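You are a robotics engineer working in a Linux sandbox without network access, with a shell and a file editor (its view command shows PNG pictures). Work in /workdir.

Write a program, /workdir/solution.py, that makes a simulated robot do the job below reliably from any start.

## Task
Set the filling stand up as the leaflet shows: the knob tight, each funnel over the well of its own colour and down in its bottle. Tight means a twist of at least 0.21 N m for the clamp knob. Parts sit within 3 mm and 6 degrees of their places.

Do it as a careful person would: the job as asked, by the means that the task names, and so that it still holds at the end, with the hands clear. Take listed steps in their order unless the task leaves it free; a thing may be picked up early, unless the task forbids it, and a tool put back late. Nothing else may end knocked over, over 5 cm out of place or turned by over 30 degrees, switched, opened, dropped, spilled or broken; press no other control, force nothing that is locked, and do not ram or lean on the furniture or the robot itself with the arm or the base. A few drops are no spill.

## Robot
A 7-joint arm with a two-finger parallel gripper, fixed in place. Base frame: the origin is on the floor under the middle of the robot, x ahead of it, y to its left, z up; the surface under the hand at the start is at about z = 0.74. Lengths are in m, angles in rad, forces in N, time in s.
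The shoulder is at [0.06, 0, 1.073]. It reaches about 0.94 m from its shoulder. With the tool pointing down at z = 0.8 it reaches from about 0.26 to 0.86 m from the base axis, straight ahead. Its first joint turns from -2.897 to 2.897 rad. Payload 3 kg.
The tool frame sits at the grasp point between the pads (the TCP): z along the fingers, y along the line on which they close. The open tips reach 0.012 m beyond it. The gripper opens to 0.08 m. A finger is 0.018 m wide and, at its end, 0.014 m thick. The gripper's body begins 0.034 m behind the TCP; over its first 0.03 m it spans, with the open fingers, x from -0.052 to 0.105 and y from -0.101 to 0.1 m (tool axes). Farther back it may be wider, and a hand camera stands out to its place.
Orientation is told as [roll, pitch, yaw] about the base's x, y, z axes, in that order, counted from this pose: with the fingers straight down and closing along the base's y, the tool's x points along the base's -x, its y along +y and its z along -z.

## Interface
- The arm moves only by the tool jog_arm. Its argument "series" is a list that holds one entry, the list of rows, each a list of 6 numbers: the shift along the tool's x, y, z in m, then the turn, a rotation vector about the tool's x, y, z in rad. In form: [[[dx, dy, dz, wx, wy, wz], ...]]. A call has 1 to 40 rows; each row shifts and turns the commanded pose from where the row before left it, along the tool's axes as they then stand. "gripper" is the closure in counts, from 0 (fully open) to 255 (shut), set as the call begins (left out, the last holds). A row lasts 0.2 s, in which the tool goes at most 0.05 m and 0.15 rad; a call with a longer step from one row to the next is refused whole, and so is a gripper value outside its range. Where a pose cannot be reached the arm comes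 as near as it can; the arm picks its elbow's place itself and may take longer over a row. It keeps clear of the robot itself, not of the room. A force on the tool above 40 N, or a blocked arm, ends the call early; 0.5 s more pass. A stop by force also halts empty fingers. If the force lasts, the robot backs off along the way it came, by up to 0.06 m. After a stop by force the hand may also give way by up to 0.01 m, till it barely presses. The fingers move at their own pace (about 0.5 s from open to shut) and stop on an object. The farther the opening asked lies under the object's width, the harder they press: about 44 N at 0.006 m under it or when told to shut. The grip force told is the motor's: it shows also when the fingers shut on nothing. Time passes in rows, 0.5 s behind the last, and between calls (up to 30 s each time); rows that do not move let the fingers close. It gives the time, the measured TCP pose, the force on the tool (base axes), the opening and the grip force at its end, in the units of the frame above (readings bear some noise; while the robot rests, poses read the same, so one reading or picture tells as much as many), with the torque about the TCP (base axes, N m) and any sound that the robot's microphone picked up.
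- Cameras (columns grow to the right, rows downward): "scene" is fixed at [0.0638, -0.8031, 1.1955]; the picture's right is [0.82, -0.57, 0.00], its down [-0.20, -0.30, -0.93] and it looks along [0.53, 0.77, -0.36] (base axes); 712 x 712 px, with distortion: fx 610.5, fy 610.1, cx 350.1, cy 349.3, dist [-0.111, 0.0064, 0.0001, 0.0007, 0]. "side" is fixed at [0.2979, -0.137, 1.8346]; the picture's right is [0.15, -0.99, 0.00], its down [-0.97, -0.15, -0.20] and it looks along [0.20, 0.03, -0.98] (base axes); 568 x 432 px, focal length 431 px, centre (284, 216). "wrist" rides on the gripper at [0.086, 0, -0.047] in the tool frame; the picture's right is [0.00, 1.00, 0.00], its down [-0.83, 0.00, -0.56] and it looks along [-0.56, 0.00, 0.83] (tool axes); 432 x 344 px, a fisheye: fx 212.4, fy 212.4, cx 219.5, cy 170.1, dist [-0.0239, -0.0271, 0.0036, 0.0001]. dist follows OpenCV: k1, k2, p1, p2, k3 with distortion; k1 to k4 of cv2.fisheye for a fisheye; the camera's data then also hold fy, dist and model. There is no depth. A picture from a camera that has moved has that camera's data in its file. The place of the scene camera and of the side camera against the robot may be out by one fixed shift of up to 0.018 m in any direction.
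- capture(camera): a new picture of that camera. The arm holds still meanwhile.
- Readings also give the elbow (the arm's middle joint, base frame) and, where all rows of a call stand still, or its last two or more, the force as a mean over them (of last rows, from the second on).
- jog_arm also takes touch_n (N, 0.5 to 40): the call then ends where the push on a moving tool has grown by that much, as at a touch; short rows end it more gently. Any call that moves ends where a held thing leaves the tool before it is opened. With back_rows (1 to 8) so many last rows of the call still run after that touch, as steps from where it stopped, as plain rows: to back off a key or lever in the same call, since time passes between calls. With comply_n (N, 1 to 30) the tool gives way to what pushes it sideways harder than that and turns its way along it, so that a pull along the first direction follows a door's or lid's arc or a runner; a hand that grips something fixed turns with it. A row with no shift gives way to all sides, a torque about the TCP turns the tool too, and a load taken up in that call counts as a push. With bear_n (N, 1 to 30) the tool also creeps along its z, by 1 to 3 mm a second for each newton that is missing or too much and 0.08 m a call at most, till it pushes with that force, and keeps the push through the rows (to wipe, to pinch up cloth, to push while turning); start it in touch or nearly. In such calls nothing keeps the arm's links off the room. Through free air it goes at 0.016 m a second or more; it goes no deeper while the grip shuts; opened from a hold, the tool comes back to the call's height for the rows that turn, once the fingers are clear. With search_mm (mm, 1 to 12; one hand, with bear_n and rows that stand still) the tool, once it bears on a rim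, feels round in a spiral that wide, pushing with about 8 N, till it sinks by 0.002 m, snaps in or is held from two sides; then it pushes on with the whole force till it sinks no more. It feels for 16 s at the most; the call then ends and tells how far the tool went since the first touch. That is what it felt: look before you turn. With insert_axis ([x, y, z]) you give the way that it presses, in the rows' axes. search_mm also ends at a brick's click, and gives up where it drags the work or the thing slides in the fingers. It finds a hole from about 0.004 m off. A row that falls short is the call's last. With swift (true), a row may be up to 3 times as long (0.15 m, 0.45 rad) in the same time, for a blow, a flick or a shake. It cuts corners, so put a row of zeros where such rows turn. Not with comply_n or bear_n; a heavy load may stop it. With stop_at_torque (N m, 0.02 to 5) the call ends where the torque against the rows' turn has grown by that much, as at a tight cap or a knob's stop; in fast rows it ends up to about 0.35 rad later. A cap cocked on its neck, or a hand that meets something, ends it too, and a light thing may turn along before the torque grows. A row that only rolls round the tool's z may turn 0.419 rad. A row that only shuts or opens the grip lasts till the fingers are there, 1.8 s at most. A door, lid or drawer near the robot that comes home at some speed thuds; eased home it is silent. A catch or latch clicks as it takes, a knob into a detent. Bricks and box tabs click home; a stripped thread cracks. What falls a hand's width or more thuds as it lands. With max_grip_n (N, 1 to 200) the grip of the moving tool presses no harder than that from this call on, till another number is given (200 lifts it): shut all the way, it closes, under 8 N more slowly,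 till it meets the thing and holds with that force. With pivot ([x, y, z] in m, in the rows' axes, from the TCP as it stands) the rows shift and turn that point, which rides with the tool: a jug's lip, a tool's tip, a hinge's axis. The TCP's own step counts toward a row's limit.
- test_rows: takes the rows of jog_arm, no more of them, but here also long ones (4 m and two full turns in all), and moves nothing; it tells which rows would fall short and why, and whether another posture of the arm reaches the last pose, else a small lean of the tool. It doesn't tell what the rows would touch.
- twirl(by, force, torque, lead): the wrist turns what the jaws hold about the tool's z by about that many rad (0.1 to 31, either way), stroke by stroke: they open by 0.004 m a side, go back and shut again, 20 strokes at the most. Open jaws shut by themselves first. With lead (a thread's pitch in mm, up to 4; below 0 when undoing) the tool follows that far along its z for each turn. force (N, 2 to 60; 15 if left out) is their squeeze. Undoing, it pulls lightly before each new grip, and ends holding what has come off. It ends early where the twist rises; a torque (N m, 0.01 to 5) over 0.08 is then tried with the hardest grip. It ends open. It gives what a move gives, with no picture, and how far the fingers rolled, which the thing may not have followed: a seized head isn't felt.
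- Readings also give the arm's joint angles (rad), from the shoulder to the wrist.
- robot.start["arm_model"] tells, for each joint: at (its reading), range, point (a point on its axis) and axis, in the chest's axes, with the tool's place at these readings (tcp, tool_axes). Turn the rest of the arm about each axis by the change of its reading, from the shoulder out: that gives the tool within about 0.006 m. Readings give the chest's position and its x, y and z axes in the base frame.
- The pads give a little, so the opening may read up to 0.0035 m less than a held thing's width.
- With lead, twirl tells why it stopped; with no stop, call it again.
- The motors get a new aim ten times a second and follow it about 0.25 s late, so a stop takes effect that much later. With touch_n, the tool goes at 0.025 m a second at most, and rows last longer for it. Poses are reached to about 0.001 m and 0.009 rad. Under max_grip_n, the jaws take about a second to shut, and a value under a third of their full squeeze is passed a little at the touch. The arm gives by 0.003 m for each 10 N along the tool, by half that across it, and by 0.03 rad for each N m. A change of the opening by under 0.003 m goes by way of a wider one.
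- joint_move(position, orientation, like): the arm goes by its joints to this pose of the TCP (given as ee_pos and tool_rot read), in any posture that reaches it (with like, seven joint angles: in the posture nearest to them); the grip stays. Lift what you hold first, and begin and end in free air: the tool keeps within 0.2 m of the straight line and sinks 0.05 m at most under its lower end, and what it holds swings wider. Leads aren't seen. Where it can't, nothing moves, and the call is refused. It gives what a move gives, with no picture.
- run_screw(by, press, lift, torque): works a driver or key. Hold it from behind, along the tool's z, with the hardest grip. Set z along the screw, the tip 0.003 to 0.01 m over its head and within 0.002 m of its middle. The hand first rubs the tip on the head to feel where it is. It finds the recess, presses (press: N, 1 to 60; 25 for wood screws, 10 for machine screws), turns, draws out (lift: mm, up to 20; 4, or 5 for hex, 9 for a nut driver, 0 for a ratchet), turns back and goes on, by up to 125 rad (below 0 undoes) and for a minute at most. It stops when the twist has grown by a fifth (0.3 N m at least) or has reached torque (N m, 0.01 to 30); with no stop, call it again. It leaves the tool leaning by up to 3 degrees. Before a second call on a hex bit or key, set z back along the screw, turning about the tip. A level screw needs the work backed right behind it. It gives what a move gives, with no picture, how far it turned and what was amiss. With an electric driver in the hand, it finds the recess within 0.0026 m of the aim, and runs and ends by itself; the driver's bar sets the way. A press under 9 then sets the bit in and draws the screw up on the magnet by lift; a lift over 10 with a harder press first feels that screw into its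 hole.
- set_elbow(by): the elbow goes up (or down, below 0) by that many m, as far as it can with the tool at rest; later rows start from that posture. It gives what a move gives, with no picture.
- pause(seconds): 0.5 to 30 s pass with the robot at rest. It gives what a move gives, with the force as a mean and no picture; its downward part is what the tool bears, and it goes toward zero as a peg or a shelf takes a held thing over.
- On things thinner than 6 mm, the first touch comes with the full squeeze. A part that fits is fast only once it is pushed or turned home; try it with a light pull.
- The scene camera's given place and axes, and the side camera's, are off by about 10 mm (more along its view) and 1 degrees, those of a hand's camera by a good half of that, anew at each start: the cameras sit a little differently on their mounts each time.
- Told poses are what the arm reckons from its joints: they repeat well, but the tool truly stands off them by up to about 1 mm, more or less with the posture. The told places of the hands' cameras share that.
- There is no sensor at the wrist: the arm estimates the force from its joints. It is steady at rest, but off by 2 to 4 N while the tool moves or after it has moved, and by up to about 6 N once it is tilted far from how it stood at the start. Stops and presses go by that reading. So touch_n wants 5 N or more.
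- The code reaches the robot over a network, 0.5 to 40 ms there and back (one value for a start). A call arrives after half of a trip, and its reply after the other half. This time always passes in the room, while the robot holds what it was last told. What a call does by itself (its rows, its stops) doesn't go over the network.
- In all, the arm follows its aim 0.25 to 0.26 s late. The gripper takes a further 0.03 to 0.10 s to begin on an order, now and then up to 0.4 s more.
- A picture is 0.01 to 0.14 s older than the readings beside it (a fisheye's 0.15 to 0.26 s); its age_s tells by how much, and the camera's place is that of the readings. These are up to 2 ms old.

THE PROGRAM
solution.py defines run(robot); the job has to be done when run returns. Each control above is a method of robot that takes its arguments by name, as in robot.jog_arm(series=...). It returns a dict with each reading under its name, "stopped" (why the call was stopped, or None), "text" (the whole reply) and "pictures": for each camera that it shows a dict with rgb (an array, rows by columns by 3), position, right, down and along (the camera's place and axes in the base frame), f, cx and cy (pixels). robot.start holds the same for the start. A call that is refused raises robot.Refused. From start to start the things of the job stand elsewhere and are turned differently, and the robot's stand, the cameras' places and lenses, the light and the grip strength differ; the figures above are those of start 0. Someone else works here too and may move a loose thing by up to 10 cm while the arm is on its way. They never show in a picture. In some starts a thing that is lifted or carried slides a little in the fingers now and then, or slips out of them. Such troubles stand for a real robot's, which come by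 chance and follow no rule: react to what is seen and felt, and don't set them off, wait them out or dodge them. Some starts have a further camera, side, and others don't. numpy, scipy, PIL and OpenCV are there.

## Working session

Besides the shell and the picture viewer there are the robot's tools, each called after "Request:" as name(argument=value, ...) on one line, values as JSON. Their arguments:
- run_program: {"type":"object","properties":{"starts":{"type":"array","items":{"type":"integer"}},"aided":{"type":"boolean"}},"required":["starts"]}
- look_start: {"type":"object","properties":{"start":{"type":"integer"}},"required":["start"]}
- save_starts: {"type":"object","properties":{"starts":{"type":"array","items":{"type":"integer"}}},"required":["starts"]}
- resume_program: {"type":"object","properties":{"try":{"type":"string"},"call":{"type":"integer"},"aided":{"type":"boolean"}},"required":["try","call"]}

Start 0 reads:
t: 0.0
ee_pos: [0.4372, 0.211, 1.037]
tool_rot: [0.0, -0.002, 0.003]
wrist_force: [0.0, 0.0, 0.0]
torque: [0.0, 0.0, 0.0]
gripper_width: 0.0801
finger_force: 0.1
joint angles: [0.485, -0.307, 0.024, 2.496, 0.009, 0.951, 0.501]
elbow: [0.0439, -0.006, 1.3991]
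chest position: [0.0003, 0.0001, 1.073]
chest axes: [[1.0, 0.0004, 0.0], [-0.0004, 1.0, 0.0], [0.0, 0.0, 1.0]]
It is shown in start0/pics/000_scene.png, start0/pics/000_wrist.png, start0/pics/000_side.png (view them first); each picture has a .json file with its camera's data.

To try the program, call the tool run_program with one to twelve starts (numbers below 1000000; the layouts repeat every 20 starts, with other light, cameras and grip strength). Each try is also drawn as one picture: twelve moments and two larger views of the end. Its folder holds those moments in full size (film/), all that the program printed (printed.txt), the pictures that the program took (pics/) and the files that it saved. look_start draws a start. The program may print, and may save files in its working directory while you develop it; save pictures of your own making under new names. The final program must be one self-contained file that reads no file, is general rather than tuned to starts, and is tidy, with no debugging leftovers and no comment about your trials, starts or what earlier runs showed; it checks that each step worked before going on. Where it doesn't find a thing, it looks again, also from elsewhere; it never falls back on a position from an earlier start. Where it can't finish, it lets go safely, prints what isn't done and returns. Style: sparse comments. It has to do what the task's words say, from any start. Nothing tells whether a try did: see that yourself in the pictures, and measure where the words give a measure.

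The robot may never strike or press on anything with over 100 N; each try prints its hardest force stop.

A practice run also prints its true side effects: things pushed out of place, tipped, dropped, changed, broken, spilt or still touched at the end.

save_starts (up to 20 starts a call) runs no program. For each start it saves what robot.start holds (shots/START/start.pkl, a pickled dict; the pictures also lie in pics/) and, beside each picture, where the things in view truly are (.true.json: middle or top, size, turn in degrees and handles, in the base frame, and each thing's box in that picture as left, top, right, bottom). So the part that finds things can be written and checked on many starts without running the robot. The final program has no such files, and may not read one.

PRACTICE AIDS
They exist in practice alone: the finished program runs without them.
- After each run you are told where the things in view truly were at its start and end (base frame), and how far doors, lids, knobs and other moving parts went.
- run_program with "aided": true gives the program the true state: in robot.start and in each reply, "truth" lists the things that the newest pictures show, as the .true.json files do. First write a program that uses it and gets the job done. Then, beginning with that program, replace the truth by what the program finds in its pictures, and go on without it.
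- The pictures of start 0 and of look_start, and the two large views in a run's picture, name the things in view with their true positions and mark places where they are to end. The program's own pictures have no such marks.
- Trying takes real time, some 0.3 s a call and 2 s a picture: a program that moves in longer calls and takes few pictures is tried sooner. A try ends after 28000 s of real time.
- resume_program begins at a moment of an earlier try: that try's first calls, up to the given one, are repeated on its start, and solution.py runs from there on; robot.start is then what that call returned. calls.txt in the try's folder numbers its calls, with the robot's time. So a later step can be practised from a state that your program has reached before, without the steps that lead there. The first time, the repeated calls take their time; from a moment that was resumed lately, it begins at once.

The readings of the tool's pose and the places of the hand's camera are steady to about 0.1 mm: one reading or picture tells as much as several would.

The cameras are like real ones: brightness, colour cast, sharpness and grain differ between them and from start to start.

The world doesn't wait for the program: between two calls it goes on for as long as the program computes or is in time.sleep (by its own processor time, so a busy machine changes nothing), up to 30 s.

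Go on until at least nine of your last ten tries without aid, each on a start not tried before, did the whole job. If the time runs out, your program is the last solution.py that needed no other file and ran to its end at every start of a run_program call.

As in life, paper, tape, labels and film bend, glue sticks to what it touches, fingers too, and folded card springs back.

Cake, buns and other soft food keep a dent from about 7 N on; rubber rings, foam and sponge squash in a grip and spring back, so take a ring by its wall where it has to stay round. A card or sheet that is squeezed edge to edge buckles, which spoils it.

```bash
cd /workdir; ls -laR . | head -50; cat start0/pics/*.json
```

```text
.:
total 16
drwxr-xr-x  4 agent agent 4096 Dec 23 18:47 .
drwxr-xr-x 22 root  root  4096 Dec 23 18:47 ..
drwxr-xr-x  2 agent agent 4096 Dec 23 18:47 pics
drwxr-xr-x  3 agent agent 4096 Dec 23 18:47 start0

./pics:
total 8
drwxr-xr-x 2 agent agent 4096 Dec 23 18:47 .
drwxr-xr-x 4 agent agent 4096 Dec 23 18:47 ..

./start0:
total 12
drwxr-xr-x 3 agent agent 4096 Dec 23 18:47 .
drwxr-xr-x 4 agent agent 4096 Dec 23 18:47 ..
drwxr-xr-x 2 agent agent 4096 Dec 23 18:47 pics

./start0/pics:
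total 1340
drwxr-xr-x 2 agent agent   4096 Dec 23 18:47 .
drwxr-xr-x 3 agent agent   4096 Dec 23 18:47 ..
-rw-r--r-- 1 agent agent    275 Jan  1  1970 000_scene.json
-rw-r--r-- 1 agent agent 732927 Jan  1  1970 000_scene.png
-rw-r--r-- 1 agent agent    196 Jan  1  1970 000_side.json
-rw-r--r-- 1 agent agent 389945 Jan  1  1970 000_side.png
-rw-r--r-- 1 agent agent    272 Jan  1  1970 000_wrist.json
-rw-r--r-- 1 agent agent 224048 Jan  1  1970 000_wrist.png
{"position": [0.0638, -0.8031, 1.1955], "right": [0.8239, -0.5668, 0.0], "down": [-0.2043, -0.297, -0.9328], "along": [0.5287, 0.7685, -0.3605], "f": 610.5, "cx": 350.1, "cy": 349.3, "fy": 610.1, "dist": [-0.111, 0.0064, 0.0001, 0.0007, 0], "model": "radial", "age_s": 0.033}{"position": [0.2979, -0.137, 1.8346], "right": [0.15, -0.9887, 0.0], "down": [-0.9682, -0.1469, -0.2026], "along": [0.2003, 0.0304, -0.9793], "f": 431.2, "cx": 284.0, "cy": 216.0, "age_s": 0.016}{"position": [0.3515, 0.2105, 1.0842], "right": [-0.0028, 1.0, 0.0011], "down": [0.8256, 0.0017, 0.5643], "along": [0.5643, 0.0024, -0.8256], "f": 212.4, "cx": 219.5, "cy": 170.1, "fy": 212.4, "dist": [-0.0239, -0.0271, 0.0036, 0.0001], "model": "fisheye", "age_s": 0.242}
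```

View /workdir/start0/pics/000_scene.png

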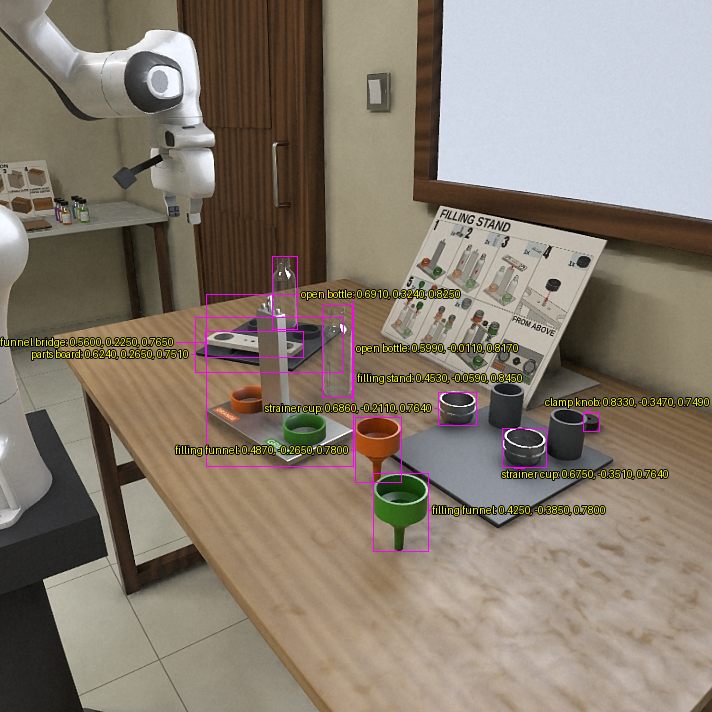

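View /workdir/start0/pics/000_wrist.png

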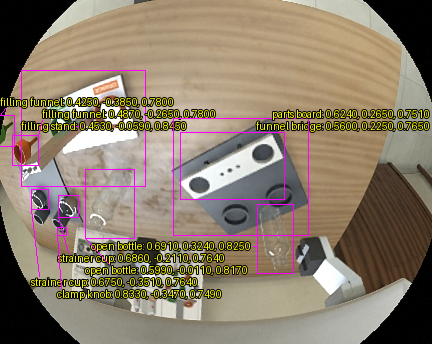

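View /workdir/start0/pics/000_side.png

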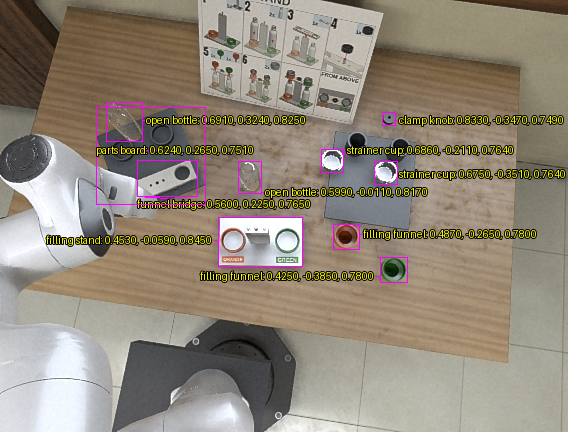

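Request:
save_starts(starts=[0,1,2,3,4,5,6,7,8,9,10,11,12,13,14,15,16,17,18,19])

```text
shots/0: start.pkl, pics/000_scene.true.json, pics/000_wrist.true.json, pics/000_side.true.json
shots/1: start.pkl, pics/000_scene.true.json, pics/000_wrist.true.json, pics/000_side.true.json
shots/2: start.pkl, pics/000_scene.true.json, pics/000_wrist.true.json, pics/000_side.true.json
shots/3: start.pkl, pics/000_scene.true.json, pics/000_wrist.true.json, pics/000_side.true.json
shots/4: start.pkl, pics/000_scene.true.json, pics/000_wrist.true.json, pics/000_side.true.json
shots/5: start.pkl, pics/000_scene.true.json, pics/000_wrist.true.json, pics/000_side.true.json
shots/6: start.pkl, pics/000_scene.true.json, pics/000_wrist.true.json, pics/000_side.true.json
shots/7: start.pkl, pics/000_scene.true.json, pics/000_wrist.true.json, pics/000_side.true.json
shots/8: start.pkl, pics/000_scene.true.json, pics/000_wrist.true.json, pics/000_side.true.json
shots/9: start.pkl, pics/000_scene.true.json, pics/000_wrist.true.json, pics/000_side.true.json
shots/10: start.pkl, pics/000_scene.true.json, pics/000_wrist.true.json, pics/000_side.true.json
shots/11: start.pkl, pics/000_scene.true.json, pics/000_wrist.true.json, pics/000_side.true.json
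shots/12: start.pkl, pics/000_scene.true.json, pics/000_wrist.true.json, pics/000_side.true.json
shots/13: start.pkl, pics/000_scene.true.json, pics/000_wrist.true.json, pics/000_side.true.json
shots/14: start.pkl, pics/000_scene.true.json, pics/000_wrist.true.json, pics/000_side.true.json
shots/15: start.pkl, pics/000_scene.true.json, pics/000_wrist.true.json, pics/000_side.true.json
shots/16: start.pkl, pics/000_scene.true.json, pics/000_wrist.true.json, pics/000_side.true.json
shots/17: start.pkl, pics/000_scene.true.json, pics/000_wrist.true.json, pics/000_side.true.json
shots/18: start.pkl, pics/000_scene.true.json, pics/000_wrist.true.json, pics/000_side.true.json
shots/19: start.pkl, pics/000_scene.true.json, pics/000_wrist.true.json, pics/000_side.true.json
```

```bash
cd /workdir; ls -R . | head -80; nproc; free -g; python3 -c "import cv2, scipy, numpy, sys; print(cv2.__version__, scipy.__version__, numpy.__version__, sys.version)"; pip list 2>/dev/null
```

```text
.:
pics
shots
start0

./pics:

./shots:
0
1
10
11
12
13
14
15
16
17
18
19
2
3
4
5
6
7
8
9

./shots/0:
pics
start.pkl

./shots/0/pics:
000_scene.json
000_scene.png
000_scene.true.json
000_side.json
000_side.png
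000_side.true.json
000_wrist.json
000_wrist.png
000_wrist.true.json

./shots/1:
pics
start.pkl

./shots/1/pics:
000_scene.json
000_scene.png
000_scene.true.json
000_side.json
000_side.png
000_side.true.json
000_wrist.json
000_wrist.png
000_wrist.true.json

./shots/10:
pics
start.pkl

./shots/10/pics:
000_scene.json
000_scene.png
000_scene.true.json
000_side.json
000_side.png
000_side.true.json
000_wrist.json
000_wrist.png
000_wrist.true.json

./shots/11:
pics
start.pkl

./shots/11/pics:
000_scene.json
2
               total        used        free      shared  buff/cache   available
Mem:               3           0           3           0           0           3
Swap:              0           0           0
4.12.0 1.16.1 2.3.5 3.13.15 (main, Aug  5 2026, 12:25:43) [GCC 15.3.0]
```

```bash
cd /workdir; cat shots/0/pics/000_scene.true.json; echo; cat shots/0/pics/000_side.true.json; echo; python3 -c "
import pickle
s=pickle.load(open('shots/0/start.pkl','rb'))
for k,v in s.items():
    if k=='pictures':
        for c,p in v.items(): print(c,{a:(b if a!='rgb' else b.shape) for a,b in p.items()})
    else: print(k,v)
"; ls /usr/local/lib/python3*/site-packages 2>/dev/null; which gcc g++
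```

```text
{"time_s": 0.0, "things": [{"name": "filling stand", "centre": [0.453, -0.059, 0.845], "size": [0.21, 0.124, 0.211], "yaw": -82.0, "tilt": 0, "foot_top_z": [0.74, 0.951], "box": [206, 294, 353, 466]}, {"name": "funnel bridge", "centre": [0.56, 0.225, 0.765], "size": [0.196, 0.052, 0.01], "yaw": -58.0, "tilt": 0, "foot_top_z": [0.76, 0.77], "box": [205, 331, 303, 357]}, {"name": "open bottle", "centre": [0.691, 0.324, 0.825], "size": [0.05, 0.048, 0.154], "yaw": 180.0, "tilt": 0, "foot_top_z": [0.748, 0.902], "box": [272, 256, 297, 329]}, {"name": "filling funnel", "centre": [0.487, -0.265, 0.78], "size": [0.055, 0.058, 0.08], "yaw": -7.0, "tilt": 0, "foot_top_z": [0.74, 0.82], "box": [355, 417, 401, 482]}, {"name": "strainer cup", "centre": [0.686, -0.211, 0.764], "size": [0.056, 0.056, 0.033], "yaw": -169.0, "tilt": 0, "foot_top_z": [0.748, 0.781], "box": [438, 392, 476, 425]}, {"name": "open bottle", "centre": [0.599, -0.011, 0.817], "size": [0.05, 0.048, 0.154], "yaw": -26.0, "tilt": 0, "foot_top_z": [0.74, 0.894], "box": [322, 305, 352, 397]}, {"name": "filling funnel", "centre": [0.425, -0.385, 0.78], "size": [0.055, 0.058, 0.08], "yaw": -104.0, "tilt": 0, "foot_top_z": [0.74, 0.82], "box": [373, 473, 428, 551]}, {"name": "strainer cup", "centre": [0.675, -0.351, 0.764], "size": [0.056, 0.056, 0.033], "yaw": 74.0, "tilt": 0, "foot_top_z": [0.748, 0.781], "box": [502, 428, 546, 467]}, {"name": "clamp knob", "centre": [0.833, -0.347, 0.749], "size": [0.03, 0.03, 0.018], "yaw": 130.0, "tilt": 0, "foot_top_z": [0.74, 0.758], "box": [583, 413, 599, 431]}, {"name": "parts board", "centre": [0.624, 0.265, 0.751], "size": [0.22, 0.24, 0.022], "yaw": -58.0, "tilt": 0, "foot_top_z": [0.74, 0.762], "box": [195, 317, 343, 372]}]}
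{"time_s": 0.0, "things": [{"name": "filling stand", "centre": [0.453, -0.059, 0.845], "size": [0.21, 0.124, 0.211], "yaw": -82.0, "tilt": 0, "foot_top_z": [0.74, 0.951], "box": [218, 217, 302, 266]}, {"name": "funnel bridge", "centre": [0.56, 0.225, 0.765], "size": [0.196, 0.052, 0.01], "yaw": -58.0, "tilt": 0, "foot_top_z": [0.76, 0.77], "box": [137, 160, 197, 196]}, {"name": "open bottle", "centre": [0.691, 0.324, 0.825], "size": [0.05, 0.048, 0.154], "yaw": 180.0, "tilt": 0, "foot_top_z": [0.748, 0.902], "box": [106, 102, 142, 141]}, {"name": "filling funnel", "centre": [0.487, -0.265, 0.78], "size": [0.055, 0.058, 0.08], "yaw": -7.0, "tilt": 0, "foot_top_z": [0.74, 0.82], "box": [333, 224, 359, 249]}, {"name": "strainer cup", "centre": [0.686, -0.211, 0.764], "size": [0.056, 0.056, 0.033], "yaw": -169.0, "tilt": 0, "foot_top_z": [0.748, 0.781], "box": [321, 149, 343, 172]}, {"name": "open bottle", "centre": [0.599, -0.011, 0.817], "size": [0.05, 0.048, 0.154], "yaw": -26.0, "tilt": 0, "foot_top_z": [0.74, 0.894], "box": [238, 161, 261, 193]}, {"name": "filling funnel", "centre": [0.425, -0.385, 0.78], "size": [0.055, 0.058, 0.08], "yaw": -104.0, "tilt": 0, "foot_top_z": [0.74, 0.82], "box": [380, 257, 407, 282]}, {"name": "strainer cup", "centre": [0.675, -0.351, 0.764], "size": [0.056, 0.056, 0.033], "yaw": 74.0, "tilt": 0, "foot_top_z": [0.748, 0.781], "box": [374, 161, 397, 184]}, {"name": "clamp knob", "centre": [0.833, -0.347, 0.749], "size": [0.03, 0.03, 0.018], "yaw": 130.0, "tilt": 0, "foot_top_z": [0.74, 0.758], "box": [382, 112, 395, 125]}, {"name": "parts board", "centre": [0.624, 0.265, 0.751], "size": [0.22, 0.24, 0.022], "yaw": -58.0, "tilt": 0, "foot_top_z": [0.74, 0.762], "box": [96, 107, 205, 204]}]}
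stopped None
text t: 0.0
ee_pos: [0.4372, 0.211, 1.037]
tool_rot: [0.0, -0.002, 0.003]
wrist_force: [0.0, 0.0, 0.0]
torque: [0.0, 0.0, 0.0]
gripper_width: 0.0801
finger_force: 0.1
joint angles: [0.485, -0.307, 0.024, 2.496, 0.009, 0.951, 0.501]
elbow: [0.0439, -0.006, 1.3991]
chest position: [0.0003, 0.0001, 1.073]
chest axes: [[1.0, 0.0004, 0.0], [-0.0004, 1.0, 0.0], [0.0, 0.0, 1.0]]
t 0.0
ee_pos [0.4372, 0.211, 1.037]
tool_rot [0.0, -0.002, 0.003]
wrist_force [0.0, 0.0, 0.0]
torque [0.0, 0.0, 0.0]
gripper_width 0.0801
finger_force 0.1
joint angles [0.485, -0.307, 0.024, 2.496, 0.009, 0.951, 0.501]
elbow [0.0439, -0.006, 1.3991]
chest position [0.0003, 0.0001, 1.073]
chest axes [[1.0, 0.0004, 0.0], [-0.0004, 1.0, 0.0], [0.0, 0.0, 1.0]]
scene {'position': array([ 0.0638, -0.8031,  1.1955]), 'right': array([ 0.8239, -0.5668,  0.    ]), 'down': array([-0.2043, -0.297 , -0.9328]), 'along': array([ 0.5287,  0.7685, -0.3605]), 'f': 610.5, 'cx': 350.1, 'cy': 349.3, 'fy': 610.1, 'dist': array([-1.11e-01,  6.40e-03,  1.00e-04,  7.00e-04,  0.00e+00]), 'model': 'radial', 'age_s': 0.033, 'rgb': (712, 712, 3)}
wrist {'position': array([0.3515, 0.2105, 1.0842]), 'right': array([-0.0028,  1.    ,  0.0011]), 'down': array([0.8256, 0.0017, 0.5643]), 'along': array([ 0.5643,  0.0024, -0.8256]), 'f': 212.4, 'cx': 219.5, 'cy': 170.1, 'fy': 212.4, 'dist': array([-0.0239, -0.0271,  0.0036,  0.0001]), 'model': 'fisheye', 'age_s': 0.242, 'rgb': (344, 432, 3)}
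side {'position': array([ 0.2979, -0.137 ,  1.8346]), 'right': array([ 0.15  , -0.9887,  0.    ]), 'down': array([-0.9682, -0.1469, -0.2026]), 'along': array([ 0.2003,  0.0304, -0.9793]), 'f': 431.2, 'cx': 284.0, 'cy': 216.0, 'age_s': 0.016, 'rgb': (432, 568, 3)}
arm_model {'at': [0.48538, -0.30665, 0.02409, 2.49617, 0.00838, 0.95086, 0.50126], 'range': [[-2.86234, 2.86234], [-1.72788, 1.72788], [-2.86234, 2.86234], [0.10472, 3.03687], [-2.86234, 2.86234], [-0.57596, 3.12414], [-3.64774, 2.07694]], 'point': [[0.06, 0.0, 0.0], [0.06, 0.0, 0.0], [-0.0244, -0.0445, 0.3013], [0.0442, -0.0061, 0.3262], [0.3598, 0.1685, 0.1706], [0.3598, 0.1685, 0.1706], [0.4371, 0.211, 0.0638]], 'axis': [[0.0, 0.0, 1.0], [-0.4666, 0.8845, 0.0], [-0.267, -0.1409, 0.9533], [-0.4867, 0.8735, -0.0073], [0.7136, 0.3928, -0.58], [-0.4825, 0.8759, -0.0005], [0.0013, 0.0002, -1.0]], 'slides': [False, False, False, False, False, False, False], 'tcp': [0.4372, 0.211, -0.0362], 'tool_axes': [[-1.0, -0.0023, -0.0013], [-0.0023, 1.0, 0.0002], [0.0013, 0.0002, -1.0]]}which: no gcc in (/usr/local/sbin:/usr/local/bin:/usr/sbin:/usr/bin:/sbin:/bin)
which: no g++ in (/usr/local/sbin:/usr/local/bin:/usr/sbin:/usr/bin:/sbin:/bin)
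```

```bash
cd /workdir; mkdir -p v; python3 -c "
from PIL import Image
im=Image.open('shots/0/pics/000_scene.png'); im.crop((370,195,620,405)).resize((1250,1050),Image.LANCZOS).save('v/a.png')
im.crop((180,240,620,560)).resize((1320,960),Image.LANCZOS).save('v/b.png')
im=Image.open('shots/0/pics/000_side.png'); im.crop((80,0,440,300)).resize((1440,1200),Image.LANCZOS).save('v/c.png')
"
```

```text
(no output)
```

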